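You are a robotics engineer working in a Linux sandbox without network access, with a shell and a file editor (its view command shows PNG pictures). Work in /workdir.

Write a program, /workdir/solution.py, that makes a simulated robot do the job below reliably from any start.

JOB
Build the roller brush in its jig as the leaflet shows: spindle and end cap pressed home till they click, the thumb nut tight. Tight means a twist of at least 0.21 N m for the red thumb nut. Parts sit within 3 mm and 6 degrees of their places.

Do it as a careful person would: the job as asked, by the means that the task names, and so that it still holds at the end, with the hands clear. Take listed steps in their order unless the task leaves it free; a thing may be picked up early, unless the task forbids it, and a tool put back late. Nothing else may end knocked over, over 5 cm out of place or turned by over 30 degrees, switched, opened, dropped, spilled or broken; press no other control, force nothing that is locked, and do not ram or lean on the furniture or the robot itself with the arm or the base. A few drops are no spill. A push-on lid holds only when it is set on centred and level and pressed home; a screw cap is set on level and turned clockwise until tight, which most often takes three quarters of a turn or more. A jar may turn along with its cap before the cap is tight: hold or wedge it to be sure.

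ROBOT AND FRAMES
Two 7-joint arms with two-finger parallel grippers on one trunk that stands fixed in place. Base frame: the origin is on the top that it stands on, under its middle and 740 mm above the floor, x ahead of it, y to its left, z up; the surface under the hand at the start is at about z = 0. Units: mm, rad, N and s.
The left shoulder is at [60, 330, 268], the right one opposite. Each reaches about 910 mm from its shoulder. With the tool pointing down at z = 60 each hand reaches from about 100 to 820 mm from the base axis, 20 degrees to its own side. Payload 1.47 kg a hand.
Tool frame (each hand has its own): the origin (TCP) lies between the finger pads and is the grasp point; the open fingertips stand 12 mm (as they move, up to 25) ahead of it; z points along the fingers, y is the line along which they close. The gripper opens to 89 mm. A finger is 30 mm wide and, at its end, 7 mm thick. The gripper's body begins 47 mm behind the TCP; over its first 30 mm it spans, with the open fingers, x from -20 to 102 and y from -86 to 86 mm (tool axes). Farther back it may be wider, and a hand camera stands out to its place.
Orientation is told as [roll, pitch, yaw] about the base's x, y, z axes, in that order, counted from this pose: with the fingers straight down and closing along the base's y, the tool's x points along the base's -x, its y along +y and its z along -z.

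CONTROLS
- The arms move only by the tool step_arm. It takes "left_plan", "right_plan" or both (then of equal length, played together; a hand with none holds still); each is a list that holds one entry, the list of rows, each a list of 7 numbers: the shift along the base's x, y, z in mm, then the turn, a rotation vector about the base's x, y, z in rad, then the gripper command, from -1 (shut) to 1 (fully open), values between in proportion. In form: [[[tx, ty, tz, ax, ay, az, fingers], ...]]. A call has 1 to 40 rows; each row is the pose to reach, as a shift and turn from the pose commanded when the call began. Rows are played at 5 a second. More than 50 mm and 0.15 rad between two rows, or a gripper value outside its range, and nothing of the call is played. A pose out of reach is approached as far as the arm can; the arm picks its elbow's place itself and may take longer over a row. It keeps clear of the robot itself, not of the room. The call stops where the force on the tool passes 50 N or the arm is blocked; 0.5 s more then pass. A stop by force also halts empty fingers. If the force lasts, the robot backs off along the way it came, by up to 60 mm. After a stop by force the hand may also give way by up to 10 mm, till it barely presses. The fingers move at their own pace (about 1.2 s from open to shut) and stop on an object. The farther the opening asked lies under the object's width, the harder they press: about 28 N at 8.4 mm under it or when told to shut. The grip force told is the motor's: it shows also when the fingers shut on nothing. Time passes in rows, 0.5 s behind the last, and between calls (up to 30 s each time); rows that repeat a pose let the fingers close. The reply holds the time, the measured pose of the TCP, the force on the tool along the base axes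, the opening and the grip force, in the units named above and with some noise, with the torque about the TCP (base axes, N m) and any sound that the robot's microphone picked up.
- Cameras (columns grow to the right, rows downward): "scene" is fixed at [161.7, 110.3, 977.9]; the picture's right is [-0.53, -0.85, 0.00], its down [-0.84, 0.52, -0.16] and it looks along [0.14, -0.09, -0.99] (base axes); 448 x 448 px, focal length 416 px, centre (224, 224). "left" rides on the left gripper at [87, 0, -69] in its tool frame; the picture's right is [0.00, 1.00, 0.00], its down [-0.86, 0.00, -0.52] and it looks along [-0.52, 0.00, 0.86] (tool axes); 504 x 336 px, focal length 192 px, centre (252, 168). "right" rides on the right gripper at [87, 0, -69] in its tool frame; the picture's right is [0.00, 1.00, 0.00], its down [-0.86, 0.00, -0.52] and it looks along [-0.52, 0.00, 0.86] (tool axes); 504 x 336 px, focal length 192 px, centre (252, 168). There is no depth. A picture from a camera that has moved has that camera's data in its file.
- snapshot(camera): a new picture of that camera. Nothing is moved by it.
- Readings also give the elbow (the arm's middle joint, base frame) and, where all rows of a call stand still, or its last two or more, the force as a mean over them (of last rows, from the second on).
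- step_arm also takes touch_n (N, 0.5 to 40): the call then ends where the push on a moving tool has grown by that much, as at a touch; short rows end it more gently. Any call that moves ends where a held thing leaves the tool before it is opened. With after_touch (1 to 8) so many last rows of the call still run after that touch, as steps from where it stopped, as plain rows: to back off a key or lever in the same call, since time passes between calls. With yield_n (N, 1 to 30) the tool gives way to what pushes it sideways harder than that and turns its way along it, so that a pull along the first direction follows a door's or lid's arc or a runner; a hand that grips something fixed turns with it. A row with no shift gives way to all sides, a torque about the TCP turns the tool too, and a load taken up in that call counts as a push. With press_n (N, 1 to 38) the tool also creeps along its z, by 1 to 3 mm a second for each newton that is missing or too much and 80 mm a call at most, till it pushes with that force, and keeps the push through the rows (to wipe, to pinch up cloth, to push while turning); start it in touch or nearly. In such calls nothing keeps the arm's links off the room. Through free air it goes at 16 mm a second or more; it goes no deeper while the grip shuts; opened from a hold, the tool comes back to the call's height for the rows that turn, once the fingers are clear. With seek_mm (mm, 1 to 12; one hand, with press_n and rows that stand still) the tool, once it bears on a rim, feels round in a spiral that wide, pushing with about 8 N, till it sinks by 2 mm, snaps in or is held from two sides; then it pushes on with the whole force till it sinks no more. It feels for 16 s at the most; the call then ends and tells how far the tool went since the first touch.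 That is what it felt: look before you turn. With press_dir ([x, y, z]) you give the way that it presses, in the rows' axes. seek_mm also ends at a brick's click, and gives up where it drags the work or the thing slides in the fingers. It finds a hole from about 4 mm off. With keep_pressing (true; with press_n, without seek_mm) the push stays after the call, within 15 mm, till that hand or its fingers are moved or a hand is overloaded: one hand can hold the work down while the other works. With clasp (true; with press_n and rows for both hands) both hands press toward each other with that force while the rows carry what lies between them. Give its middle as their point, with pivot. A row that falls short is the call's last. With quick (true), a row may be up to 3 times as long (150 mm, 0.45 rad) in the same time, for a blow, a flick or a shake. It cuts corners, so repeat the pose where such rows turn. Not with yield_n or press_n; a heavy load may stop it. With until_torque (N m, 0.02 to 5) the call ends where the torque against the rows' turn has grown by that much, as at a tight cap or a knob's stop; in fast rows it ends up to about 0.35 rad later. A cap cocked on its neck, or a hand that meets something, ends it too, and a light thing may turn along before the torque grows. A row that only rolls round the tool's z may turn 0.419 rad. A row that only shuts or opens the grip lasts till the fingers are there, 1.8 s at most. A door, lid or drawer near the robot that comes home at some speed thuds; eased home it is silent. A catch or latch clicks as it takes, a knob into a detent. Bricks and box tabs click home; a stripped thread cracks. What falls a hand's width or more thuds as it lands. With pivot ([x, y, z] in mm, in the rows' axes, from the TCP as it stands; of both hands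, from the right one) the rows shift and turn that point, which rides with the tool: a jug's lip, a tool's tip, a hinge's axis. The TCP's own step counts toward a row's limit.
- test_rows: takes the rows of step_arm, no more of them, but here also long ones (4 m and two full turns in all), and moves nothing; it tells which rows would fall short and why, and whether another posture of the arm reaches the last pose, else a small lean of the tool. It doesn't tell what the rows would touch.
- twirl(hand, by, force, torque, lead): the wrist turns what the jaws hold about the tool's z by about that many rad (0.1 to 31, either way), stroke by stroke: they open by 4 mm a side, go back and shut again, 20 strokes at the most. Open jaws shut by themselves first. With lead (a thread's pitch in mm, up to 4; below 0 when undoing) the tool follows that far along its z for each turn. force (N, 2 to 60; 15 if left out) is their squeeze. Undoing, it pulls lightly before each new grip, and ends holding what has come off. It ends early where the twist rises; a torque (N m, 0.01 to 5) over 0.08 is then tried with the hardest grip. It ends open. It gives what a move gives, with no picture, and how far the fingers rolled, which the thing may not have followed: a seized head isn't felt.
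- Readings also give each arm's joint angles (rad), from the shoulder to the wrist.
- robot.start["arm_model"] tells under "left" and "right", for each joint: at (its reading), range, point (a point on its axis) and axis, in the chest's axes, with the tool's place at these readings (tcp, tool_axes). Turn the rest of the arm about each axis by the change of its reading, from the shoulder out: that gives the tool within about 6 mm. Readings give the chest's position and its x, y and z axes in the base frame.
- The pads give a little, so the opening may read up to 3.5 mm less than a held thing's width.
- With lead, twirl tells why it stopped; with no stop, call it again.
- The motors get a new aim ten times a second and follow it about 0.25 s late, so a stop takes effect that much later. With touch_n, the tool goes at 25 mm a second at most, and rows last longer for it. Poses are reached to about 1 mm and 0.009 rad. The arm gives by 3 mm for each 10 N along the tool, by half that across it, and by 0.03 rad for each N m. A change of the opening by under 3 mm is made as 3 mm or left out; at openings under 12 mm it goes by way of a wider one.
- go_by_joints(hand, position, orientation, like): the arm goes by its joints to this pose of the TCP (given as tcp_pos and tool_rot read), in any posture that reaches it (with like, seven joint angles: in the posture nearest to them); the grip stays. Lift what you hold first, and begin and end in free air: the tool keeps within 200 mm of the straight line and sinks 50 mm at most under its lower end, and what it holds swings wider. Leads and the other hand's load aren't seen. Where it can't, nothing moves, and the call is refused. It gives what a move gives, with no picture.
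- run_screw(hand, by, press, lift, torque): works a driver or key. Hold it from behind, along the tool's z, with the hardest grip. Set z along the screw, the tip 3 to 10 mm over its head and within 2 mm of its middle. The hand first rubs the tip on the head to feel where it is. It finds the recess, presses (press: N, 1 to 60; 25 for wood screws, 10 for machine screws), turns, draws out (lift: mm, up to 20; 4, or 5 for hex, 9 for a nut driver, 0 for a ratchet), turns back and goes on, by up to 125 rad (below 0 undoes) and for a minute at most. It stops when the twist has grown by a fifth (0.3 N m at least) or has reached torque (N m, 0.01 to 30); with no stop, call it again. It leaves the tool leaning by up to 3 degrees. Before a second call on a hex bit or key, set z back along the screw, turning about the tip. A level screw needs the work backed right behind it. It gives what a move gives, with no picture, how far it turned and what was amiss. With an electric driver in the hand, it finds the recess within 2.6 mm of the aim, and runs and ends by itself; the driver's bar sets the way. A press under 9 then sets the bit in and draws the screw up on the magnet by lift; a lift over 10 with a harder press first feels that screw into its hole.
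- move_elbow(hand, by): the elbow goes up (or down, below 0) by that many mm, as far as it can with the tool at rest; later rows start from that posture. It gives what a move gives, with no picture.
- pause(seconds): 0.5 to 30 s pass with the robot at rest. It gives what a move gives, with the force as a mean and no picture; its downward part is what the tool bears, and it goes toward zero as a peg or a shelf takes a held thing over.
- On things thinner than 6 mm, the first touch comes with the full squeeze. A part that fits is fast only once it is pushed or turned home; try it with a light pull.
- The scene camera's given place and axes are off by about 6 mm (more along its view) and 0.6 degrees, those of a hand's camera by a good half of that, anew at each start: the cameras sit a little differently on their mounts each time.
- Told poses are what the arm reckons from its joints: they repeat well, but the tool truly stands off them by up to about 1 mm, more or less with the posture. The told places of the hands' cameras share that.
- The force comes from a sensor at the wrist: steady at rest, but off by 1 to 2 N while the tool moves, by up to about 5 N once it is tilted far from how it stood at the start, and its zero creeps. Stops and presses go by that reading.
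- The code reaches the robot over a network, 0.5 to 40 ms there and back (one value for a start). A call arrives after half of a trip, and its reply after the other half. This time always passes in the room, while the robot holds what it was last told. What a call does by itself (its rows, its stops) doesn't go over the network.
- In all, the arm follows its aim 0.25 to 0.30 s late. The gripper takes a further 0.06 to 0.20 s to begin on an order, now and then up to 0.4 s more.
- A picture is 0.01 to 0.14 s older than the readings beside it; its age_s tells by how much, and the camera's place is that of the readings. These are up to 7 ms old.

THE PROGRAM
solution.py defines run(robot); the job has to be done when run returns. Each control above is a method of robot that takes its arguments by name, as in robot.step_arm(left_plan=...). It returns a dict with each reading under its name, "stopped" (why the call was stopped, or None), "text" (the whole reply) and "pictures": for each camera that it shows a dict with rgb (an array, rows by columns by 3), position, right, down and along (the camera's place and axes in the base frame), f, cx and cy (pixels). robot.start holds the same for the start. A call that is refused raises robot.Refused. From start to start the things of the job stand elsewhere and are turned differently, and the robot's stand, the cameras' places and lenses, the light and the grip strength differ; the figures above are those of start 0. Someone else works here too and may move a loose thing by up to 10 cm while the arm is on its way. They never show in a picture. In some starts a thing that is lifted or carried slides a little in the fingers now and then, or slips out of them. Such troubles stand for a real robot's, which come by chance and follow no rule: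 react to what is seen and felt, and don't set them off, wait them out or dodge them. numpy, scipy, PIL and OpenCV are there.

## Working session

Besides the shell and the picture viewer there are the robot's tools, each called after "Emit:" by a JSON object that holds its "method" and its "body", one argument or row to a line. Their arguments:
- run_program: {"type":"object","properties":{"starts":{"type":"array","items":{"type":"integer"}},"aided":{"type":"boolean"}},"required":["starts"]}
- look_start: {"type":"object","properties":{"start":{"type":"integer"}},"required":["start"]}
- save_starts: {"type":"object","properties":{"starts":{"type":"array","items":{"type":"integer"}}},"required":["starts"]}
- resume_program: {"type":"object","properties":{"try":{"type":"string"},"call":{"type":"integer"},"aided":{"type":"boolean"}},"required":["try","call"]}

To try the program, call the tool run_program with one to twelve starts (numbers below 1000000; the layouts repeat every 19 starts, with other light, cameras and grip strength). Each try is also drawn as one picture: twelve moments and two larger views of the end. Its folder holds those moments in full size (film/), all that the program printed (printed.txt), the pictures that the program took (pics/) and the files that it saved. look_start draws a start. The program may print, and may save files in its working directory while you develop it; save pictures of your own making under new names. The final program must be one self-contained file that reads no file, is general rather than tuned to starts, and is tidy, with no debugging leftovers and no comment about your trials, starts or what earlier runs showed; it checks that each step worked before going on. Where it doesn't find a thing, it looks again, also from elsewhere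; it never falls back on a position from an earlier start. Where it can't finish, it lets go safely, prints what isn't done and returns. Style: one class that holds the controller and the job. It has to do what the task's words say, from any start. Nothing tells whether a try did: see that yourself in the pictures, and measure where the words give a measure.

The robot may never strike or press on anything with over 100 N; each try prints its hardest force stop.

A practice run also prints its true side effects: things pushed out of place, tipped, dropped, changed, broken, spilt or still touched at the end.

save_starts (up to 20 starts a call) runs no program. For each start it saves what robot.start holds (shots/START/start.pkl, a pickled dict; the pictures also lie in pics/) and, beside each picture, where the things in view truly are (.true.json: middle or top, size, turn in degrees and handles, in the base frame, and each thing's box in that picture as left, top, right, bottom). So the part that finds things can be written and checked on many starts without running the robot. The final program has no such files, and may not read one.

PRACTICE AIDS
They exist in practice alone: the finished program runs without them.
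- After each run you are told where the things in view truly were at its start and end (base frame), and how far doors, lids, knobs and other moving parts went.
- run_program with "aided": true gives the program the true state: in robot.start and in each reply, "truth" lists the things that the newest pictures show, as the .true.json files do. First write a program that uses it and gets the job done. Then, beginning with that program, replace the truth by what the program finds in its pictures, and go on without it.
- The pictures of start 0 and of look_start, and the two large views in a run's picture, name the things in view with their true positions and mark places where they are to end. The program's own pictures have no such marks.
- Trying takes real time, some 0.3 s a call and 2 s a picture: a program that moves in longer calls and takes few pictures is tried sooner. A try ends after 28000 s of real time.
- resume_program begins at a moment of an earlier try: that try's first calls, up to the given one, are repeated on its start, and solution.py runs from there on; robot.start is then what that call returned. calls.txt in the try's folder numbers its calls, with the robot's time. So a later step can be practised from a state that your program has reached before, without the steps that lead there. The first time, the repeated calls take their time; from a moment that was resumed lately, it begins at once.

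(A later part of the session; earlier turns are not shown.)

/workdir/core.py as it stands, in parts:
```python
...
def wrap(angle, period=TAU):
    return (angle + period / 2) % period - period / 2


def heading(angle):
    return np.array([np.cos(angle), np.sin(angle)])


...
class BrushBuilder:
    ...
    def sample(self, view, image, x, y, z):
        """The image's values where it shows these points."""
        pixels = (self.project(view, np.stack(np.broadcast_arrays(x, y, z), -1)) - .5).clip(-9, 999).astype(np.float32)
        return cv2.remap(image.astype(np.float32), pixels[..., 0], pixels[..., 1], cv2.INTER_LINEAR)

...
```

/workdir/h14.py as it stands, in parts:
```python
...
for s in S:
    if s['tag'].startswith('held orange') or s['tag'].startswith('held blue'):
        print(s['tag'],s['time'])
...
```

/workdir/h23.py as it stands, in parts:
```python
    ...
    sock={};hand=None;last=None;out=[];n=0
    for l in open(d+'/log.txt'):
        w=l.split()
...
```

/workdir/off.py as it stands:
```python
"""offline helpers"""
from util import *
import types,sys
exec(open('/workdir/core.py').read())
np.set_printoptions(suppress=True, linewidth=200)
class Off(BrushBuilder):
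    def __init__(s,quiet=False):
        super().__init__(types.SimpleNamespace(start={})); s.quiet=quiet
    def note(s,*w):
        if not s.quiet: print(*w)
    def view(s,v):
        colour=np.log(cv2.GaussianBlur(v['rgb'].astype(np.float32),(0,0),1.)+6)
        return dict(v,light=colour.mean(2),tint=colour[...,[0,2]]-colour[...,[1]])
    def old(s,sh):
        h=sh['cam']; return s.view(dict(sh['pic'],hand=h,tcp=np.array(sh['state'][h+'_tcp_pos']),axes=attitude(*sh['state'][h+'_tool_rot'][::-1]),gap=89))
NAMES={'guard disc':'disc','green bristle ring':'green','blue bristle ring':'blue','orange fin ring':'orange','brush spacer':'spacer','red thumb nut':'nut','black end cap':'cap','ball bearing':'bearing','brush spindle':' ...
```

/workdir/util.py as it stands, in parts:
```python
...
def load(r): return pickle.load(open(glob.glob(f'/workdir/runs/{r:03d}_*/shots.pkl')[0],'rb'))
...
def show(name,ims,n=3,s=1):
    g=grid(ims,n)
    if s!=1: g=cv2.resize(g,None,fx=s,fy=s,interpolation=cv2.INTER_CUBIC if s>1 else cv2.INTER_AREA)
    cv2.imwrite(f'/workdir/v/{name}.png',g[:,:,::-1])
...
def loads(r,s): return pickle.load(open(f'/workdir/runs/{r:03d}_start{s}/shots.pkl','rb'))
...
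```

Emit:
{"method": "run_program", "body": {
  "starts": [92,77,78,80,81,85,87,89,90,91,93,82]
}}

```text
start 92: the program ran to its end; ended at 686 s after 378 calls; force stops 0; side effects: none; picture: runs/036_start92/film.png
truly, at the start (base frame, mm): guard disc middle [484.0, 405.0, 4.0], turned -23.0 degrees; green bristle ring middle [280.0, 404.0, 10.0], turned 56.0 degrees; brush spacer middle [203.0, 363.0, 5.0], turned 52.0 degrees; blue bristle ring middle [520.0, 483.0, 10.0], turned -90.0 degrees; brush spacer middle [303.0, 312.0, 5.0], turned -108.0 degrees; orange fin ring middle [448.0, 314.0, 10.0], turned -165.0 degrees; brush spacer middle [284.0, 108.0, 5.0], turned 32.0 degrees; blue bristle ring middle [275.0, 241.0, 10.0], turned -103.0 degrees; brush spacer middle [258.0, 16.0, 5.0], turned -170.0 degrees; green bristle ring middle [465.0, 141.0, 10.0], turned -75.0 degrees; guard disc middle [368.0, 43.0, 4.0], turned 63.0 degrees; ball bearing middle [483.0, -50.0, 40.0], turned -106.0 degrees; brush spindle middle [466.0, -108.0, 112.0], turned -106.0 degrees; red thumb nut middle [184.0, -40.0, 6.0], turned -55.0 degrees; black end cap middle [368.0, -39.0, 10.0], turned 86.0 degrees; dip tube middle [465.0, -200.0, 71.0], turned -90.0 degrees
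truly, at the end (base frame, mm): guard disc middle [360.0, 160.0, 187.0], turned -23.0 degrees; green bristle ring middle [360.0, 160.0, 173.0], turned 30.0 degrees; brush spacer middle [360.0, 160.0, 158.0], turned 73.0 degrees; blue bristle ring middle [360.0, 160.0, 143.0], turned -89.0 degrees; brush spacer middle [360.0, 160.0, 98.0], turned -109.0 degrees; orange fin ring middle [360.0, 160.0, 113.0], turned -150.0 degrees; brush spacer middle [360.0, 160.0, 68.0], turned 34.0 degrees; blue bristle ring middle [360.0, 160.0, 83.0], turned -91.0 degrees; brush spacer middle [360.0, 160.0, 128.0], turned -150.0 degrees; green bristle ring middle [360.0, 160.0, 53.0], turned -90.0 degrees; guard disc middle [360.0, 160.0, 39.0], turned 68.0 degrees; brush spindle middle [360.0, 160.0, 114.0], turned -90.0 degrees; red thumb nut middle [360.0, 160.0, 197.0], turned -102.0 degrees; black end cap middle [360.0, 160.0, 215.0], turned 86.0 degrees; blue neck ring middle [255.0, -404.0, 5.0], turned -90.0 degrees; blue bottle middle [340.0, -290.0, 61.0], turned -90.0 degrees
Setback: the fingers didn't close on the green.
The brush is built.

start 77: the program ran to its end; ended at 676 s after 363 calls; force stops 0; side effects: none; picture: runs/036_start77/film.png
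truly, at the start (base frame, mm): guard disc middle [269.0, 216.0, 4.0], turned 66.0 degrees; green bristle ring middle [37.0, 203.0, 10.0], turned -142.0 degrees; brush spacer middle [445.0, -161.0, 5.0], turned 17.0 degrees; blue bristle ring middle [185.0, 312.0, 10.0], turned -96.0 degrees; brush spacer middle [155.0, 224.0, 5.0], turned 139.0 degrees; orange fin ring middle [396.0, 195.0, 10.0], turned -1.0 degrees; brush spacer middle [233.0, 36.0, 5.0], turned -124.0 degrees; blue bristle ring middle [391.0, 401.0, 10.0], turned 94.0 degrees; brush spacer middle [264.0, -81.0, 5.0], turned -117.0 degrees; green bristle ring middle [303.0, 372.0, 10.0], turned -11.0 degrees; guard disc middle [416.0, 54.0, 4.0], turned 47.0 degrees; ball bearing middle [353.0, -33.0, 40.0], turned -92.0 degrees; brush spindle middle [350.0, -93.0, 112.0], turned -92.0 degrees; red thumb nut middle [99.0, 112.0, 6.0], turned 10.0 degrees; black end cap middle [205.0, -51.0, 10.0], turned 79.0 degrees; roller brush leaflet middle [600.0, 32.0, 133.0], turned -93.0 degrees
truly, at the end (base frame, mm): guard disc middle [310.0, 110.0, 39.0], turned 44.0 degrees; green bristle ring middle [310.0, 110.0, 173.0], turned -31.0 degrees; blue bristle ring middle [310.0, 110.0, 83.0], turned -92.0 degrees; orange fin ring middle [310.0, 110.0, 113.0], turned -27.0 degrees; blue bristle ring middle [310.0, 110.0, 143.0], turned 89.0 degrees; green bristle ring middle [310.0, 110.0, 53.0], turned -31.0 degrees; guard disc middle [310.0, 110.0, 187.0], turned 40.0 degrees; ball bearing middle [310.0, 110.0, 206.0], turned -93.0 degrees; brush spindle middle [310.0, 110.0, 114.0], turned -90.0 degrees; black end cap middle [310.0, 110.0, 215.0], turned 67.0 degrees; blue bottle middle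 [290.0, -340.0, 61.0], turned -90.0 degrees; green bottle middle [370.0, -340.0, 61.0], turned -90.0 degrees; dip tube middle [358.0, -250.0, 71.0], turned -90.0 degrees; yellow bottle middle [450.0, -340.0, 61.0], turned -90.0 degrees; dip tube middle [415.0, -250.0, 71.0], turned -90.0 degrees; blue neck ring middle [205.0, -454.0, 5.0], turned -90.0 degrees
The brush is built.

start 78: the program ran to its end; ended at 639 s after 336 calls; force stops 0; side effects: none; picture: runs/036_start78/film.png
truly, at the start (base frame, mm): guard disc middle [263.0, 64.0, 4.0], turned -144.0 degrees; green bristle ring middle [321.0, 282.0, 10.0], turned 74.0 degrees; brush spacer middle [290.0, -91.0, 5.0], turned 62.0 degrees; blue bristle ring middle [326.0, 168.0, 10.0], turned 40.0 degrees; brush spacer middle [168.0, -21.0, 5.0], turned 152.0 degrees; orange fin ring middle [417.0, 168.0, 10.0], turned 67.0 degrees; brush spacer middle [287.0, -277.0, 5.0], turned 132.0 degrees; brush spacer middle [356.0, -123.0, 5.0], turned -136.0 degrees; green bristle ring middle [447.0, 274.0, 10.0], turned 74.0 degrees; guard disc middle [483.0, 12.0, 4.0], turned 72.0 degrees; ball bearing middle [430.0, -178.0, 40.0], turned -90.0 degrees; brush spindle middle [430.0, -238.0, 112.0], turned -90.0 degrees; red thumb nut middle [463.0, -63.0, 6.0], turned -54.0 degrees; black end cap middle [257.0, -187.0, 10.0], turned -27.0 degrees; dip tube middle [408.0, -350.0, 71.0], turned -90.0 degrees; spindle block middle [430.0, -213.0, 21.0], turned -90.0 degrees
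truly, at the end (base frame, mm): guard disc middle [360.0, 10.0, 39.0], turned -146.0 degrees; green bristle ring middle [360.0, 10.0, 53.0], turned 89.0 degrees; brush spacer middle [360.0, 10.0, 68.0], turned 63.0 degrees; blue bristle ring middle [360.0, 10.0, 83.0], turned 30.0 degrees; brush spacer middle [360.0, 10.0, 128.0], turned 152.0 degrees; orange fin ring middle [360.0, 10.0, 113.0], turned 90.0 degrees; brush spacer middle [360.0, 10.0, 158.0], turned 133.0 degrees; blue bristle ring middle [360.0, 10.0, 143.0], turned -91.0 degrees; brush spacer middle [360.0, 10.0, 98.0], turned -120.0 degrees; green bristle ring middle [360.0, 10.0, 173.0], turned 89.0 degrees; guard disc middle [360.0, 10.0, 187.0], turned 72.0 degrees; brush spindle middle [360.0, 10.0, 114.0], turned -91.0 degrees; red thumb nut middle [360.0, 10.0, 197.0], turned -110.0 degrees; black end cap middle [360.0, 10.0, 215.0], turned -27.0 degrees; dip tube middle [408.0, -350.0, 71.0], turned -90.0 degrees; blue bottle middle [340.0, -440.0, 61.0], turned -90.0 degrees
The brush is built.

start 80: the program ran to its end; ended at 773 s after 411 calls; force stops 0; side effects: none; picture: runs/036_start80/film.png
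truly, at the start (base frame, mm): guard disc middle [391.0, 324.0, 4.0], turned -33.0 degrees; brush spacer middle [154.0, 193.0, 5.0], turned -177.0 degrees; blue bristle ring middle [201.0, 483.0, 10.0], turned 49.0 degrees; brush spacer middle [210.0, 291.0, 5.0], turned -19.0 degrees; orange fin ring middle [480.0, 431.0, 10.0], turned -157.0 degrees; brush spacer middle [79.0, 170.0, 5.0], turned 149.0 degrees; blue bristle ring middle [172.0, 87.0, 10.0], turned 93.0 degrees; brush spacer middle [132.0, 0.0, 5.0], turned -4.0 degrees; green bristle ring middle [217.0, 392.0, 10.0], turned -31.0 degrees; guard disc middle [343.0, 74.0, 4.0], turned -11.0 degrees; ball bearing middle [323.0, -23.0, 40.0], turned -93.0 degrees; brush spindle middle [320.0, -83.0, 112.0], turned -93.0 degrees; red thumb nut middle [371.0, 199.0, 6.0], turned 30.0 degrees; black end cap middle [314.0, 159.0, 10.0], turned -91.0 degrees; dip tube middle [422.0, -200.0, 71.0], turned -90.0 degrees; sprayer leaflet middle [569.0, -500.0, 133.0], turned -90.0 degrees
truly, at the end (base frame, mm): guard disc middle [260.0, 160.0, 187.0], turned -32.0 degrees; green bristle ring middle [260.0, 160.0, 53.0], turned -90.0 degrees; brush spacer middle [260.0, 160.0, 68.0], turned 134.0 degrees; blue bristle ring middle [260.0, 160.0, 143.0], turned 24.0 degrees; brush spacer middle [260.0, 160.0, 98.0], turned -2.0 degrees; orange fin ring middle [260.0, 160.0, 113.0], turned -149.0 degrees; brush spacer middle [260.0, 160.0, 128.0], turned 153.0 degrees; blue bristle ring middle [260.0, 160.0, 83.0], turned 97.0 degrees; brush spacer middle [260.0, 160.0, 158.0], turned -38.0 degrees; green bristle ring middle [260.0, 160.0, 173.0], turned -90.0 degrees; guard disc middle [260.0, 160.0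, 39.0], turned -19.0 degrees; red thumb nut middle [260.0, 160.0, 197.0], turned -3.0 degrees; black end cap middle [260.0, 160.0, 215.0], turned -57.0 degrees; sprayer leaflet middle [569.0, -500.0, 133.0], turned -90.0 degrees; yellow bottle middle [400.0, -290.0, 61.0], turned -90.0 degrees; dip tube middle [365.0, -200.0, 71.0], turned -90.0 degrees
The brush is built.

start 81: the program ran to its end; ended at 832 s after 434 calls; force stops 0; side effects: none; picture: runs/036_start81/film.png
truly, at the start (base frame, mm): guard disc middle [421.0, 442.0, 4.0], turned 151.0 degrees; green bristle ring middle [304.0, 458.0, 10.0], turned -169.0 degrees; brush spacer middle [322.0, 71.0, 5.0], turned 97.0 degrees; brush spacer middle [296.0, -11.0, 5.0], turned 178.0 degrees; orange fin ring middle [346.0, 188.0, 10.0], turned 22.0 degrees; brush spacer middle [342.0, 284.0, 5.0], turned -118.0 degrees; blue bristle ring middle [206.0, 256.0, 10.0], turned -122.0 degrees; brush spacer middle [118.0, -37.0, 5.0], turned 70.0 degrees; green bristle ring middle [231.0, 24.0, 10.0], turned 81.0 degrees; guard disc middle [164.0, 417.0, 4.0], turned 45.0 degrees; ball bearing middle [370.0, -5.0, 40.0], turned -90.0 degrees; brush spindle middle [370.0, -65.0, 112.0], turned -90.0 degrees; black end cap middle [164.0, -189.0, 10.0], turned 121.0 degrees; dip tube middle [422.0, -200.0, 71.0], turned -90.0 degrees; sprayer leaflet middle [569.0, -500.0, 133.0], turned -90.0 degrees; yellow bottle middle [400.0, -290.0, 61.0], turned -90.0 degrees
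truly, at the end (base frame, mm): guard disc middle [260.0, 160.0, 39.0], turned 153.0 degrees; green bristle ring middle [260.0, 160.0, 173.0], turned -150.0 degrees; brush spacer middle [260.0, 160.0, 68.0], turned 80.0 degrees; blue bristle ring middle [260.0, 160.0, 83.0], turned 30.0 degrees; brush spacer middle [260.0, 160.0, 128.0], turned 179.0 degrees; orange fin ring middle [260.0, 160.0, 113.0], turned 29.0 degrees; brush spacer middle [260.0, 160.0, 98.0], turned -118.0 degrees; blue bristle ring middle [260.0, 160.0, 143.0], turned -151.0 degrees; brush spacer middle [260.0, 160.0, 158.0], turned 35.0 degrees; green bristle ring middle [260.0, 160.0, 53.0], turned 88.0 degrees; guard disc middle [260.0, 160.0, 187.0], turned -9.0 degrees; red thumb nut middle [260.0, 160.0, 197.0], turned 110.0 degrees; black end cap middle [260.0, 160.0, 215.0], turned 154.0 degrees; sprayer leaflet middle [569.0, -500.0, 133.0], turned -90.0 degrees; green bottle middle [320.0, -290.0, 61.0], turned -90.0 degrees; yellow bottle middle [400.0, -290.0, 61.0], turned -90.0 degrees
Setback: the right hand didn't get down to the blue.
The brush is built.

start 85: the program ran to its end; ended at 737 s after 388 calls; force stops 0; side effects: none; picture: runs/036_start85/film.png
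truly, at the start (base frame, mm): guard disc middle [321.0, 521.0, 4.0], turned 153.0 degrees; brush spacer middle [417.0, 79.0, 5.0], turned -146.0 degrees; blue bristle ring middle [197.0, 474.0, 10.0], turned 178.0 degrees; brush spacer middle [32.0, 148.0, 5.0], turned 180.0 degrees; orange fin ring middle [340.0, 434.0, 10.0], turned 173.0 degrees; brush spacer middle [283.0, -126.0, 5.0], turned 152.0 degrees; blue bristle ring middle [342.0, 174.0, 10.0], turned -5.0 degrees; brush spacer middle [150.0, 41.0, 5.0], turned -90.0 degrees; green bristle ring middle [320.0, 276.0, 10.0], turned -150.0 degrees; guard disc middle [202.0, -85.0, 4.0], turned -159.0 degrees; ball bearing middle [370.0, -5.0, 40.0], turned -90.0 degrees; brush spindle middle [370.0, -65.0, 112.0], turned -90.0 degrees; red thumb nut middle [273.0, -24.0, 6.0], turned 134.0 degrees; black end cap middle [212.0, 25.0, 10.0], turned -180.0 degrees; dip tube middle [422.0, -200.0, 71.0], turned -90.0 degrees; sprayer leaflet middle [569.0, -500.0, 133.0], turned -90.0 degrees
truly, at the end (base frame, mm): guard disc middle [260.0, 160.0, 187.0], turned 107.0 degrees; green bristle ring middle [260.0, 160.0, 173.0], turned -98.0 degrees; blue bristle ring middle [260.0, 160.0, 143.0], turned 147.0 degrees; orange fin ring middle [260.0, 160.0, 113.0], turned 150.0 degrees; blue bristle ring middle [260.0, 160.0, 83.0], turned -34.0 degrees; green bristle ring middle [260.0, 160.0, 53.0], turned -150.0 degrees; guard disc middle [260.0, 160.0, 39.0], turned -149.0 degrees; red thumb nut middle [260.0, 160.0, 197.0], turned 84.0 degrees; black end cap middle [260.0, 160.0, 215.0], turned -166.0 degrees; sprayer leaflet middle [569.0, -500.0, 133.0], turned -90.0 degrees; green bottle middle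 [320.0, -290.0, 61.0], turned -90.0 degrees; yellow bottle middle [400.0, -290.0, 61.0], turned -90.0 degrees; blue bottle middle [240.0, -290.0, 61.0], turned -90.0 degrees; dip tube middle [308.0, -200.0, 71.0], turned -90.0 degrees; dip tube middle [365.0, -200.0, 71.0], turned -90.0 degrees; blue neck ring middle [155.0, -404.0, 5.0], turned -90.0 degrees
The brush is built.

start 87: the program ran to its end; ended at 766 s after 409 calls; force stops 0; side effects: none; picture: runs/036_start87/film.png
truly, at the start (base frame, mm): guard disc middle [400.0, 60.0, 4.0], turned 79.0 degrees; green bristle ring middle [324.0, 281.0, 10.0], turned 65.0 degrees; brush spacer middle [69.0, -241.0, 5.0], turned -147.0 degrees; blue bristle ring middle [23.0, 183.0, 10.0], turned 2.0 degrees; brush spacer middle [261.0, -142.0, 5.0], turned -36.0 degrees; orange fin ring middle [327.0, 423.0, 10.0], turned -7.0 degrees; brush spacer middle [434.0, -236.0, 5.0], turned -82.0 degrees; blue bristle ring middle [218.0, 109.0, 10.0], turned 123.0 degrees; brush spacer middle [116.0, 60.0, 5.0], turned -26.0 degrees; green bristle ring middle [359.0, 173.0, 10.0], turned 173.0 degrees; guard disc middle [327.0, -63.0, 4.0], turned -24.0 degrees; ball bearing middle [420.0, -105.0, 40.0], turned -90.0 degrees; brush spindle middle [420.0, -165.0, 112.0], turned -90.0 degrees; red thumb nut middle [206.0, -169.0, 6.0], turned -149.0 degrees; black end cap middle [321.0, -189.0, 10.0], turned -84.0 degrees; dip tube middle [358.0, -300.0, 71.0], turned -90.0 degrees
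truly, at the end (base frame, mm): guard disc middle [310.0, 60.0, 39.0], turned 75.0 degrees; green bristle ring middle [310.0, 60.0, 173.0], turned 89.0 degrees; blue bristle ring middle [310.0, 60.0, 143.0], turned 87.0 degrees; orange fin ring middle [310.0, 60.0, 113.0], turned -31.0 degrees; blue bristle ring middle [310.0, 60.0, 83.0], turned 150.0 degrees; green bristle ring middle [310.0, 60.0, 53.0], turned 150.0 degrees; guard disc middle [311.0, 60.0, 187.0], turned -28.0 degrees; ball bearing middle [310.0, 60.0, 206.0], turned -89.0 degrees; brush spindle middle [310.0, 60.0, 114.0], turned -90.0 degrees; red thumb nut middle [310.0, 60.0, 197.0], turned 169.0 degrees; black end cap middle [310.0, 60.0, 215.0], turned -85.0 degrees; blue bottle middle [290.0, -390.0, 61.0], turned -90.0 degrees; green bottle middle [370.0, -390.0, 61.0], turned -90.0 degrees; dip tube middle [358.0, -300.0, 71.0], turned -90.0 degrees; dip tube middle [415.0, -300.0, 71.0], turned -90.0 degrees; yellow bottle middle [450.0, -390.0, 61.0], turned -90.0 degrees
Setback: the fingers didn't close on the disc.
The brush is built.

start 89: the program ran to its end; ended at 710 s after 372 calls; force stops 0; side effects: none; picture: runs/036_start89/film.png
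truly, at the start (base frame, mm): guard disc middle [442.0, 136.0, 4.0], turned -135.0 degrees; brush spacer middle [425.0, -233.0, 5.0], turned 87.0 degrees; blue bristle ring middle [306.0, 145.0, 10.0], turned 8.0 degrees; brush spacer middle [233.0, -30.0, 5.0], turned -4.0 degrees; orange fin ring middle [351.0, 51.0, 10.0], turned 146.0 degrees; brush spacer middle [480.0, 5.0, 5.0], turned 84.0 degrees; blue bristle ring middle [209.0, -200.0, 10.0], turned -3.0 degrees; green bristle ring middle [272.0, 300.0, 10.0], turned -51.0 degrees; guard disc middle [316.0, -146.0, 4.0], turned 158.0 degrees; ball bearing middle [409.0, -77.0, 40.0], turned -70.0 degrees; brush spindle middle [429.0, -133.0, 112.0], turned -70.0 degrees; red thumb nut middle [181.0, -342.0, 6.0], turned -150.0 degrees; black end cap middle [443.0, -322.0, 10.0], turned 109.0 degrees; spindle block middle [421.0, -110.0, 21.0], turned -70.0 degrees; roller brush leaflet middle [620.0, -37.0, 133.0], turned -90.0 degrees; dip tube middle [358.0, -400.0, 71.0], turned -90.0 degrees
truly, at the end (base frame, mm): guard disc middle [310.0, -40.0, 187.0], turned -135.0 degrees; green bristle ring middle [310.0, -40.0, 53.0], turned -88.0 degrees; brush spacer middle [310.0, -40.0, 128.0], turned 84.0 degrees; blue bristle ring middle [310.0, -40.0, 83.0], turned 29.0 degrees; brush spacer middle [310.0, -40.0, 68.0], turned 5.0 degrees; orange fin ring middle [310.0, -40.0, 113.0], turned 149.0 degrees; brush spacer middle [310.0, -40.0, 98.0], turned 64.0 degrees; blue bristle ring middle [310.0, -40.0, 143.0], turned 27.0 degrees; brush spacer middle [310.0, -40.0, 158.0], turned 103.0 degrees; green bristle ring middle [310.0, -40.0, 173.0], turned -30.0 degrees; guard disc middle [310.0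, -40.0, 39.0], turned 155.0 degrees; ball bearing middle [310.0, -40.0, 206.0], turned -72.0 degrees; brush spindle middle [310.0, -40.0, 114.0], turned -91.0 degrees; red thumb nut middle [310.0, -40.0, 197.0], turned -128.0 degrees; black end cap middle [310.0, -40.0, 215.0], turned 112.0 degrees; dip tube middle [358.0, -400.0, 71.0], turned -90.0 degrees
The brush is built.

start 90: the program ran to its end; ended at 720 s after 388 calls; force stops 0; side effects: none; picture: runs/036_start90/film.png
truly, at the start (base frame, mm): guard disc middle [143.0, 619.0, 4.0], turned -66.0 degrees; green bristle ring middle [173.0, 439.0, 10.0], turned -109.0 degrees; brush spacer middle [135.0, 143.0, 5.0], turned -64.0 degrees; blue bristle ring middle [385.0, 421.0, 10.0], turned 134.0 degrees; brush spacer middle [476.0, 275.0, 5.0], turned 102.0 degrees; orange fin ring middle [269.0, 496.0, 10.0], turned 81.0 degrees; brush spacer middle [231.0, 206.0, 5.0], turned 20.0 degrees; blue bristle ring middle [481.0, 382.0, 10.0], turned -69.0 degrees; brush spacer middle [493.0, 211.0, 5.0], turned 106.0 degrees; green bristle ring middle [551.0, 604.0, 10.0], turned -111.0 degrees; guard disc middle [429.0, 577.0, 4.0], turned 109.0 degrees; ball bearing middle [361.0, 109.0, 40.0], turned -103.0 degrees; brush spindle middle [348.0, 50.0, 112.0], turned -103.0 degrees; red thumb nut middle [182.0, 212.0, 6.0], turned -2.0 degrees; black end cap middle [261.0, 342.0, 10.0], turned 24.0 degrees; dip tube middle [408.0, -50.0, 71.0], turned -90.0 degrees
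truly, at the end (base frame, mm): guard disc middle [360.0, 311.0, 187.0], turned -63.0 degrees; green bristle ring middle [360.0, 310.0, 53.0], turned -91.0 degrees; brush spacer middle [360.0, 310.0, 158.0], turned -21.0 degrees; blue bristle ring middle [360.0, 310.0, 83.0], turned 145.0 degrees; brush spacer middle [360.0, 310.0, 68.0], turned 103.0 degrees; orange fin ring middle [360.0, 310.0, 113.0], turned 89.0 degrees; brush spacer middle [360.0, 310.0, 98.0], turned 38.0 degrees; blue bristle ring middle [360.0, 310.0, 143.0], turned -151.0 degrees; brush spacer middle [360.0, 310.0, 128.0], turned 122.0 degrees; green bristle ring middle [360.0, 310.0, 173.0], turned -91.0 degrees; guard disc middle [360.0, 310.0, 39.0], turned 113.0 degrees; red thumb nut middle [360.0, 310.0, 197.0], turned 12.0 degrees; black end cap middle [360.0, 310.0, 215.0], turned 31.0 degrees; peg board middle [410.0, -595.0, 26.0], turned -90.0 degrees; sprayer leaflet middle [669.0, -350.0, 133.0], turned -90.0 degrees; roller brush leaflet middle [652.0, 318.0, 133.0], turned -93.0 degrees
Setback: the fingers didn't close on the spacer.
The brush is built.

start 91: the program ran to its end; ended at 661 s after 348 calls; force stops 0; side effects: none; picture: runs/036_start91/film.png
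truly, at the start (base frame, mm): guard disc middle [430.0, 85.0, 4.0], turned 54.0 degrees; green bristle ring middle [367.0, -92.0, 10.0], turned 35.0 degrees; brush spacer middle [468.0, -74.0, 5.0], turned 97.0 degrees; blue bristle ring middle [188.0, 165.0, 10.0], turned -107.0 degrees; brush spacer middle [367.0, -264.0, 5.0], turned 44.0 degrees; orange fin ring middle [368.0, 262.0, 10.0], turned 5.0 degrees; brush spacer middle [320.0, -184.0, 5.0], turned 112.0 degrees; blue bristle ring middle [285.0, 116.0, 10.0], turned -92.0 degrees; brush spacer middle [205.0, -207.0, 5.0], turned -164.0 degrees; green bristle ring middle [502.0, 278.0, 10.0], turned -44.0 degrees; guard disc middle [490.0, 2.0, 4.0], turned 83.0 degrees; ball bearing middle [445.0, -200.0, 40.0], turned -80.0 degrees; brush spindle middle [456.0, -259.0, 112.0], turned -80.0 degrees; red thumb nut middle [167.0, -96.0, 6.0], turned 73.0 degrees; black end cap middle [166.0, -4.0, 10.0], turned 4.0 degrees; dip tube middle [408.0, -350.0, 71.0], turned -90.0 degrees
truly, at the end (base frame, mm): guard disc middle [360.0, 10.0, 39.0], turned 59.0 degrees; green bristle ring middle [360.0, 10.0, 53.0], turned 30.0 degrees; brush spacer middle [360.0, 10.0, 68.0], turned 91.0 degrees; blue bristle ring middle [360.0, 10.0, 143.0], turned -91.0 degrees; brush spacer middle [360.0, 10.0, 158.0], turned 50.0 degrees; orange fin ring middle [360.0, 10.0, 113.0], turned 30.0 degrees; brush spacer middle [360.0, 10.0, 98.0], turned 114.0 degrees; blue bristle ring middle [360.0, 10.0, 83.0], turned -96.0 degrees; brush spacer middle [360.0, 10.0, 128.0], turned -145.0 degrees; green bristle ring middle [360.0, 10.0, 173.0], turned -30.0 degrees; guard disc middle [360.0, 10.0, 187.0], turned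 83.0 degrees; brush spindle middle [360.0, 10.0, 114.0], turned -90.0 degrees; red thumb nut middle [360.0, 10.0, 197.0], turned 56.0 degrees; black end cap middle [360.0, 10.0, 215.0], turned -49.0 degrees; dip tube middle [408.0, -350.0, 71.0], turned -90.0 degrees; blue bottle middle [340.0, -440.0, 61.0], turned -90.0 degrees
The brush is built.

start 93: the program ran to its end; ended at 682 s after 354 calls; force stops 0; side effects: none; picture: runs/036_start93/film.png
truly, at the start (base frame, mm): guard disc middle [340.0, 302.0, 4.0], turned 46.0 degrees; brush spacer middle [460.0, 23.0, 5.0], turned -158.0 degrees; brush spacer middle [270.0, -285.0, 5.0], turned -155.0 degrees; orange fin ring middle [431.0, 158.0, 10.0], turned -113.0 degrees; brush spacer middle [346.0, -280.0, 5.0], turned 47.0 degrees; blue bristle ring middle [234.0, -149.0, 10.0], turned 91.0 degrees; brush spacer middle [246.0, -59.0, 5.0], turned 8.0 degrees; green bristle ring middle [262.0, 126.0, 10.0], turned -138.0 degrees; guard disc middle [133.0, -86.0, 4.0], turned -114.0 degrees; ball bearing middle [453.0, -139.0, 40.0], turned -87.0 degrees; brush spindle middle [456.0, -199.0, 112.0], turned -87.0 degrees; red thumb nut middle [328.0, 57.0, 6.0], turned -3.0 degrees; black end cap middle [157.0, -188.0, 10.0], turned -34.0 degrees; spindle block middle [455.0, -174.0, 21.0], turned -87.0 degrees; dip tube middle [358.0, -400.0, 71.0], turned -90.0 degrees; dip tube middle [415.0, -400.0, 71.0], turned -90.0 degrees
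truly, at the end (base frame, mm): guard disc middle [310.0, -40.0, 187.0], turned 45.0 degrees; green bristle ring middle [310.0, -40.0, 173.0], turned -31.0 degrees; brush spacer middle [310.0, -39.0, 98.0], turned -158.0 degrees; blue bristle ring middle [310.0, -40.0, 143.0], turned -150.0 degrees; brush spacer middle [310.0, -40.0, 158.0], turned -160.0 degrees; orange fin ring middle [310.0, -40.0, 113.0], turned -89.0 degrees; brush spacer middle [310.0, -40.0, 128.0], turned 46.0 degrees; blue bristle ring middle [310.0, -40.0, 83.0], turned 87.0 degrees; green bristle ring middle [310.0, -40.0, 53.0], turned -149.0 degrees; guard disc middle [310.0, -40.0, 39.0], turned -120.0 degrees; red thumb nut middle [310.0, -40.0, 197.0], turned -65.0 degrees; black end cap middle [310.0, -40.0, 215.0], turned -28.0 degrees; dip tube middle [358.0, -400.0, 71.0], turned -90.0 degrees; dip tube middle [415.0, -400.0, 71.0], turned -90.0 degrees; green bottle middle [370.0, -490.0, 61.0], turned -90.0 degrees; blue bottle middle [290.0, -490.0, 61.0], turned -90.0 degrees
The brush is built.

start 82: the program ran to its end; ended at 658 s after 339 calls; force stops 0; side effects: none; picture: runs/036_start82/film.png
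truly, at the start (base frame, mm): guard disc middle [453.0, 391.0, 4.0], turned -74.0 degrees; green bristle ring middle [317.0, -4.0, 10.0], turned -34.0 degrees; brush spacer middle [416.0, 58.0, 5.0], turned 162.0 degrees; blue bristle ring middle [331.0, 327.0, 10.0], turned -3.0 degrees; brush spacer middle [335.0, -111.0, 5.0], turned -5.0 degrees; orange fin ring middle [253.0, 344.0, 10.0], turned -83.0 degrees; brush spacer middle [251.0, -194.0, 5.0], turned 163.0 degrees; blue bristle ring middle [334.0, 243.0, 10.0], turned 4.0 degrees; brush spacer middle [168.0, -19.0, 5.0], turned -120.0 degrees; green bristle ring middle [426.0, 287.0, 10.0], turned -34.0 degrees; guard disc middle [429.0, 154.0, 4.0], turned 54.0 degrees; ball bearing middle [478.0, -57.0, 40.0], turned -90.0 degrees; brush spindle middle [478.0, -117.0, 112.0], turned -90.0 degrees; red thumb nut middle [396.0, -47.0, 6.0], turned 85.0 degrees; black end cap middle [484.0, 78.0, 10.0], turned 34.0 degrees; dip tube middle [408.0, -250.0, 71.0], turned -90.0 degrees
truly, at the end (base frame, mm): guard disc middle [360.0, 110.0, 187.0], turned -74.0 degrees; green bristle ring middle [360.0, 110.0, 53.0], turned -36.0 degrees; brush spacer middle [360.0, 110.0, 68.0], turned 161.0 degrees; blue bristle ring middle [360.0, 110.0, 143.0], turned -31.0 degrees; brush spacer middle [360.0, 110.0, 98.0], turned 5.0 degrees; orange fin ring middle [360.0, 110.0, 113.0], turned 32.0 degrees; brush spacer middle [360.0, 110.0, 158.0], turned -174.0 degrees; blue bristle ring middle [360.0, 110.0, 83.0], turned 27.0 degrees; brush spacer middle [360.0, 110.0, 128.0], turned -115.0 degrees; green bristle ring middle [360.0, 110.0, 173.0], turned -30.0 degrees; guard disc middle [360.0, 110.0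, 39.0], turned 70.0 degrees; red thumb nut middle [360.0, 110.0, 197.0], turned 48.0 degrees; black end cap middle [360.0, 110.0, 215.0], turned 39.0 degrees; blue bottle middle [340.0, -340.0, 61.0], turned -90.0 degrees; green bottle middle [420.0, -340.0, 61.0], turned -90.0 degrees; blue neck ring middle [255.0, -454.0, 5.0], turned -90.0 degrees
The brush is built.
```

View /workdir/runs/036_start85/film.png

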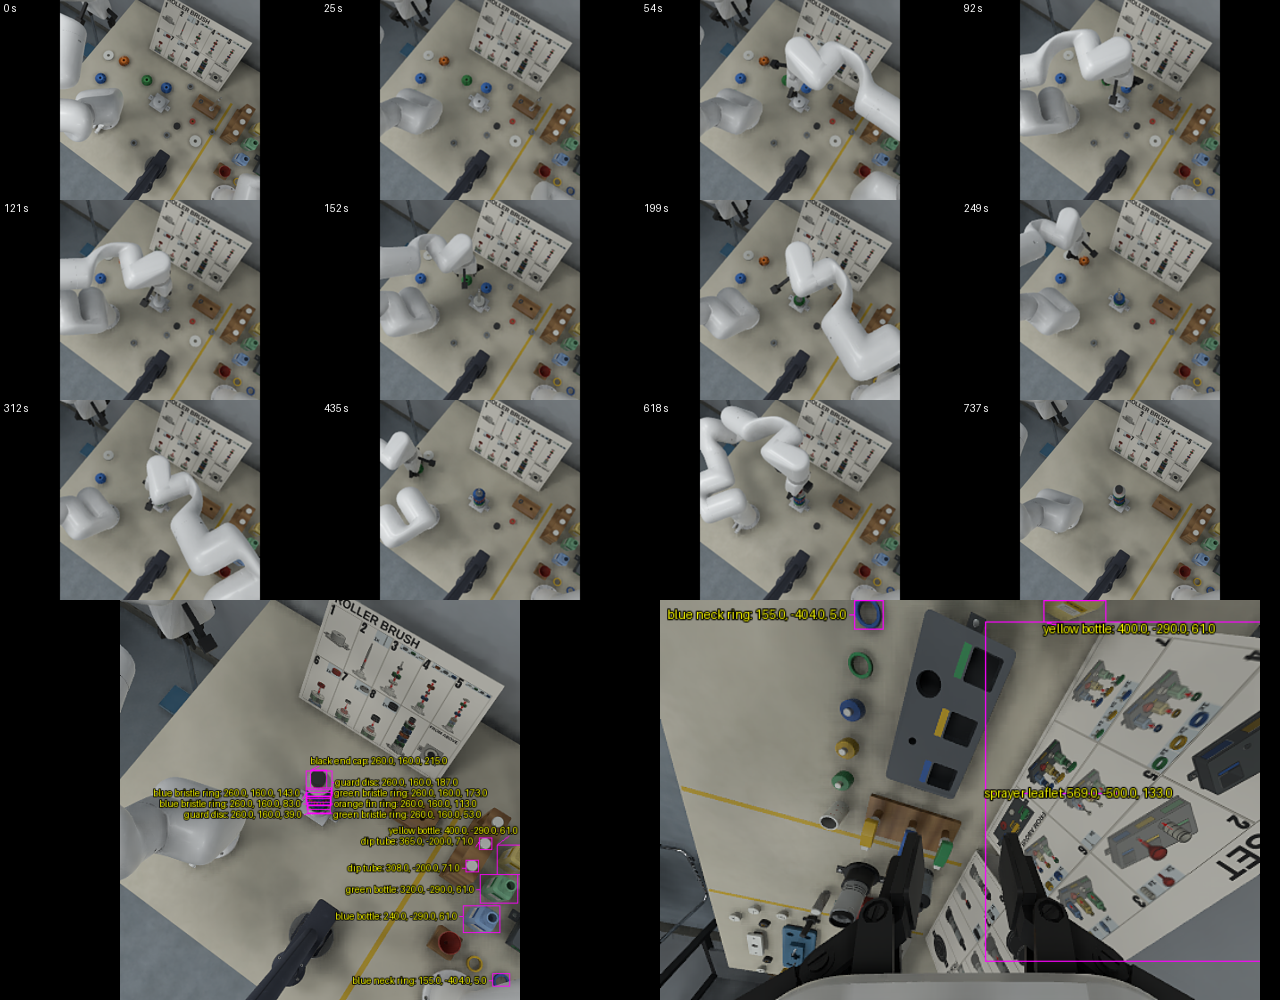

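```bash
cd /workdir; ls runs/036_start85 | head; python3 - <<'E'
import json
j=json.load(open('shots/0/pics/000_scene.true.json'))
print(j.keys())
for t in j['things']:
    if any(k in t['name'] for k in('green bristle','spindle','jig','nut')): print(t)
print({k:v for k,v in j.items() if k!='things'})
E
cat > h30.py <<'E'
from off import *
import os
R=[]
for d in sorted(glob.glob('runs/03[35]_start*')):
    if not os.path.exists(d+'/shots.pkl'): continue
    S=pickle.load(open(d+'/shots.pkl','rb'))
    seq={}
    for s in S:
        t=s['truth']; t=t['things'] if isinstance(t,dict) else t
        sp=[x for x in t if x['name']=='brush spindle']
        for x in t:
            if 'ring' in x['name'] and 'neck' not in x['name'] and s['tag'].startswith('after') and x['centre'][2]>45:
                key=[k for k in x if 'turn' in k or 'yaw' in k][0]
                seq.setdefault(round(x['centre'][2]/30-.7),[]).append(round(wrap(x[key]-30,60)))
    print(d[5:],' | '.join(' '.join(str(v) for i,v in enumerate(q) if i==0 or v!=q[i-1]) for k,q in sorted(seq.items())))
E
python3 h30.py
```

```text
calls.txt
film
film.png
pics
printed.txt
solution.py
dict_keys(['time_s', 'things'])
{'name': 'green bristle ring', 'centre': [210.0, -161.0, 10.0], 'size': [52.0, 53.0, 20.0], 'yaw': 121.0, 'tilt': 0, 'foot_top_z': [0.0, 20.0], 'box': [304, 203, 328, 226]}
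{'name': 'green bristle ring', 'centre': [320.0, 285.0, 10.0], 'size': [52.0, 53.0, 20.0], 'yaw': 32.0, 'tilt': 0, 'foot_top_z': [0.0, 20.0], 'box': [114, 265, 140, 289]}
{'name': 'brush spindle', 'centre': [367.0, -207.0, 112.0], 'size': [24.0, 24.0, 212.0], 'yaw': -103.0, 'tilt': 0, 'foot_top_z': [6.0, 218.0], 'box': [299, 112, 314, 134]}
{'name': 'red thumb nut', 'centre': [270.0, -84.0, 6.0], 'size': [28.0, 28.0, 12.0], 'yaw': 127.0, 'tilt': 0, 'foot_top_z': [0.0, 12.0], 'box': [268, 205, 280, 217]}
{'name': 'spindle block', 'centre': [373.0, -183.0, 21.0], 'size': [120.0, 70.0, 41.0], 'yaw': -103.0, 'tilt': 0, 'foot_top_z': [0.0, 41.0], 'box': [256, 135, 314, 176]}
{'time_s': 0.0}
033_start58 7 | -1 -2 | 1 | -1 | -2 | -3 -2
033_start59 0 | 1 | 6 | 0 | 0 | 0
033_start60 -2 | 0 | 0 | 1 | 0 | 12
033_start61 4 | 0 | 0 1 | 0 | -1
033_start62 2 1 2 1 | 0 | 1 0 | -3 | 2 1 | 17
033_start66 5 | -1 | -1 | 0 -1 | 0 -1 | 3
033_start68 4 3 | 3 2 | 0 | 1 0 | 0 | 1
033_start70 0 | 0 1 | 2 | -1 | 0 -1 | -7
033_start71 -1 0 | -5 -4 | -3 -2 | -1 | 0
033_start74 1 | -1 | 0 | 0 | -1 -2 | 6
035_start57 -1 0 | 0 -1 | 3 | -2 | 2 3 2 | -15 -14
035_start61 2 | 0 | 0 | 1 | 0 -1 0 | 1
035_start63 -3 | -2 | 1 | -1 | 0 | 0
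035_start64 -1 -2 | 0 -1 | 0 -1 | 0 -1 | -1 -4 | 8
035_start65 -2 | -1 0 | -1 | 0 | -1 0 -1 | 13
035_start67 0 | -8 -7 | -3 | 1 | -1 -2 | -13 -12
035_start69 -3 -2 | 6 5 7 | 0 2 | 0 3 | 0 -11 -10 | -4
035_start71 -1 | -2 | 0 | -1 -2 | -1 | 10
035_start72 -1 | -2 -1 | 0 | -1 | 0 | 10
035_start73 0 -1 | 2 1 | 0 | -1 | 0 -1 | -17
035_start75 3 | 1 | 1 2 | -1 | 1 | -1
```

```bash
cd /workdir; cat > h31.py <<'E'
from off import *
import os,sys
pat=sys.argv[1] if len(sys.argv)>1 else 'runs/03[35]_start*'
def th(s):
    t=s['truth']; return t['things'] if isinstance(t,dict) else t
def yaw(s): a=s['axes']; return math.degrees(math.atan2(-a[1,0],-a[0,0]))
A=[]
for d in sorted(glob.glob(pat)):
    if not os.path.exists(d+'/shots.pkl'): continue
    S=pickle.load(open(d+'/shots.pkl','rb')); log=open(d+'/log.txt').read().split('\n')
    out=[]
    for i,s in enumerate(S):
        if s['tag'] in('held green','held blue','held orange') and S[i+1]['tag'].startswith('after'):
            a=S[i+1]; nm=s['tag'][5:]
            h=[x for x in th(s) if nm in x['name'] and 'neck' not in x['name'] and x['centre'][2]>200]
            f=sorted([x for x in th(a) if nm in x['name'] and 'neck' not in x['name'] and 45<x['centre'][2] and math.dist(x['centre'][:2],a['tcp'][:2])<5],key=lambda x:-x['centre'][2])
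            if not h or not f: continue
            L=[l for l in log if l.strip() and l[:6].strip().replace('.','').isdigit() and s['time']<=float(l[:6])<=a['time']]
            n=sum('lowered' in l for l in L); pr=sum('press' in l or 'seek' in l for l in L)
            pred=wrap(h[0]['yaw']+yaw(a)-yaw(s)-30,60); fin=wrap(f[0]['yaw']-30,60)
            A.append((f[0]['centre'][2],pred,fin,n))
            out.append('%s%+.0f>%+.0f%s'%(s['hand'][0],pred,fin,'' if n==1 and not pr else '(%d,%d)'%(n,pr)))
    print(d[5:],'  '.join(out))
A=np.array(A)
for z in np.unique(A[:,0].round(-1)):
    a=A[A[:,0].round(-1)==z]; print(z,len(a),'pred sd %.1f  fall sd %.1f max %.0f'%(a[:,1].std(),(a[:,2]-a[:,1]).std(),abs(a[:,2]-a[:,1]).max()))
E
python3 h31.py
```

```text
033_start58 l+0>+7  l-2>-1  l-0>+1  l+0>-1  l-1>-2
033_start59 l-0>+0  l+0>+1  l+1>+6  r-23>+0  l+0>+0
033_start60 l+1>-2  l+1>+0  l-1>+0(2,1)  l+0>+1  l-0>+0
033_start61 r-2>+4  l+17>+0  l-0>+0  l+0>+0  l-0>-1
033_start62 l+2>+2  r+0>+0  l-1>+1  l-0>-3  l-1>+2
033_start66 l-1>+5  r-1>-1  l-1>-1  l-0>+0  l-1>+0
033_start68 l-0>+4  l+0>+3  l+0>+0  r-27>+1  l-0>+0
033_start70 l-0>+0  l-1>+0  l+1>+2(2,1)  l-1>-1  l-0>+0
033_start71 l+1>-1  l-0>-5  l-1>-3  l-26>-1  l+1>+0
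033_start74 r-0>+1  r-3>-1  l+1>+0  r-9>+0  r-23>-1
035_start57 l+1>-1  r-0>+0  r-5>+3  l+6>-2  l+1>+2
035_start61 r-0>+2  l+18>+0  l-1>+0  l-1>+1  l-0>+0
035_start63 l+3>-3  l-1>-2  l-1>+1  l+0>-1  l-1>+0
035_start64 r-0>-1  l+1>+0  l+0>+0  l-1>+0  l-0>-1
035_start65 l-1>-2  r-9>-1  r+0>-1  r-1>+0  r-13>-1
035_start67 r-0>+0  l+0>-8  l-1>-3(2,1)  r-0>+1  l+0>-1
035_start69 r-1>-3  r-0>+6  r+1>+0  r+0>+0  l-0>+0
035_start71 l-0>-1  l-1>-2  l-1>+0  l-27>-1  l-1>-1
035_start72 l-1>-1  r-7>-2  l+2>+0  r-1>-1  l-0>+0
035_start73 r-1>+0  l-0>+2  l-0>+0  l-2>-1  l-0>+0
035_start75 l+10>+3  l+0>+1  l-0>+1  l+0>-1  l+1>+1
50.0 21 pred sd 2.4  fall sd 3.4 max 7
80.0 21 pred sd 6.0  fall sd 6.3 max 18
110.0 21 pred sd 1.4  fall sd 2.3 max 8
140.0 21 pred sd 10.2  fall sd 10.4 max 28
170.0 21 pred sd 5.4  fall sd 5.2 max 22
```

```bash
cd /workdir; for s in 69 64 61; do echo == $s; grep -E "twirl|lowered nut|inspect nut|lowered disc|lowered green" runs/035_start$s/log.txt | tail -7 | cut -c1-200; done; grep -n -i twirl runs/036_start85/calls.txt | cut -c1-400; cat > h32.py <<'E'
from off import *
import os,sys
def th(s):
    t=s['truth']; return t['things'] if isinstance(t,dict) else t
for d in sorted(glob.glob('runs/03[35]_start*')):
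    if not os.path.exists(d+'/shots.pkl'): continue
    S=pickle.load(open(d+'/shots.pkl','rb'))
    a=[s for s in S if s['tag']=='held nut']; b=[s for s in S if s['tag']=='after nut']
    if not a or not b: continue
    def get(s):
        o={}
        for x in th(s):
            if math.dist(x['centre'][:2],b[-1]['tcp'][:2])<5 and x['centre'][2]<192: o[round(x['centre'][2]/5)*5 if 'spindle' not in x['name'] else 0]=x['yaw']
        return o
    A,B=get(a[-1]),get(b[-1])
    print(d[5:],{k:int(wrap(B[k]-A[k],360)) for k in sorted(A) if k in B and B[k]!=A[k]})
E
python3 h32.py
```

```text
== 69
 435.2 lowered disc [360.4   9.7 183.8] 184 [0.1 0.2 0.4]
 479.8 inspect nut -0.25 27.6
 484.4 lowered nut [359.8  10.7 198.1] 188 [0.1 0.1 0.6]
 549.2 twirl None [359.8  10.3 194.2] 20.071 7
 616.6 twirl None [360.1  10.7 188. ] 17.279 7
 644.6 twirl the twist at the wrist rose to the torque asked for [359.8  10.1 193. ] 1.623 4
 658.7 twirl the twist at the wrist rose to the torque asked for [359.8  10.4 192.6] 0.017 2
== 64
 412.7 lowered disc [309.1 111.  184.5] 184 [-0.6 -0.1 -0.2]
 452.0 inspect nut -1.25 27.5
 458.7 lowered nut [309.8 110.  198.1] 188 [ 0.4 -0.7  0.9]
 524.5 twirl None [310.2 109.7 194. ] 19.897 7
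 596.5 twirl None [309.8 109.9 189.6] 17.279 7
 625.0 twirl the twist at the wrist rose to the torque asked for [310.3 110.2 191.9] 1.623 4
 639.4 twirl the twist at the wrist rose to the torque asked for [310.  110.2 192.3] 0.017 2
== 61
 506.1 lowered disc [260.2 159.9 185.2] 184 [-0.3 -0.8  0.9]
 518.0 inspect nut -0.25 27.5
 524.8 lowered nut [259.7 159.6 198.4] 188 [-0.7  1.2  0.9]
 589.8 twirl None [259.2 159.9 194.6] 18.326 7
 658.5 twirl None [259.7 159.9 188.9] 17.628 7
 695.8 twirl the twist at the wrist rose to the torque asked for [259.8 160.  192.9] 1.972 5
 709.8 twirl the twist at the wrist rose to the torque asked for [260.1 160.2 192. ] 0.017 2
325:325 550.2 s twirl
327:327 617.9 s twirl
331:331 649.6 s twirl
333:333 663.5 s twirl
033_start58 {185: -1}
033_start59 {}
033_start60 {}
033_start62 {}
033_start66 {100: -1, 185: -1}
033_start68 {85: -1, 185: -1}
033_start70 {}
033_start74 {40: -1, 185: -1}
035_start57 {185: -1}
035_start61 {}
035_start63 {185: -1}
035_start64 {40: -1, 55: -1, 115: -1, 185: -7}
035_start65 {185: -1}
035_start67 {185: -1}
035_start69 {55: 1, 70: 1, 85: 2, 100: 2, 115: 2, 185: -19}
035_start71 {}
035_start72 {}
035_start73 {}
035_start75 {}
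```

```bash
cd /workdir; cat > h33.py <<'E'
from off import *
S=loads(35,67); b=Off(True); ims=[]
def th(s):
    t=s['truth']; return t['things'] if isinstance(t,dict) else t
for nm in('green','blue','orange'):
    for tag in('held','after'):
        s=[s for s in S if s['tag']==tag+' '+nm][0]; b.mount[s['hand']]=s['mount']
        x=sorted([x for x in th(s) if nm in x['name'] and 'neck' not in x['name'] and math.dist(x['centre'][:2],s['tcp'][:2])<9],key=lambda x:-x['centre'][2])[0]
        c=np.array(x['centre'])+[0,0,10]; u,v=np.mgrid[-36:36:.2,-36:36:.2]; h=heading(np.radians(x['yaw']))
        ims.append(b.sample(s,s['rgb'],c[0]+u*h[0]-v*h[1],c[1]+u*h[1]+v*h[0],c[2]).clip(0,255).astype(np.uint8)); print(nm,tag,x['yaw'],c)
show('a',ims[0::2]+ims[1::2],3,1)
E
python3 h33.py
```

```text
green held 163.0 [360.  10. 260.]
green after 150.0 [360.  10.  63.]
blue held 24.0 [358.   9. 260.]
blue after 22.0 [360.  10.  93.]
orange held -102.0 [360.   9. 260.]
orange after -93.0 [360.  10. 123.]
```

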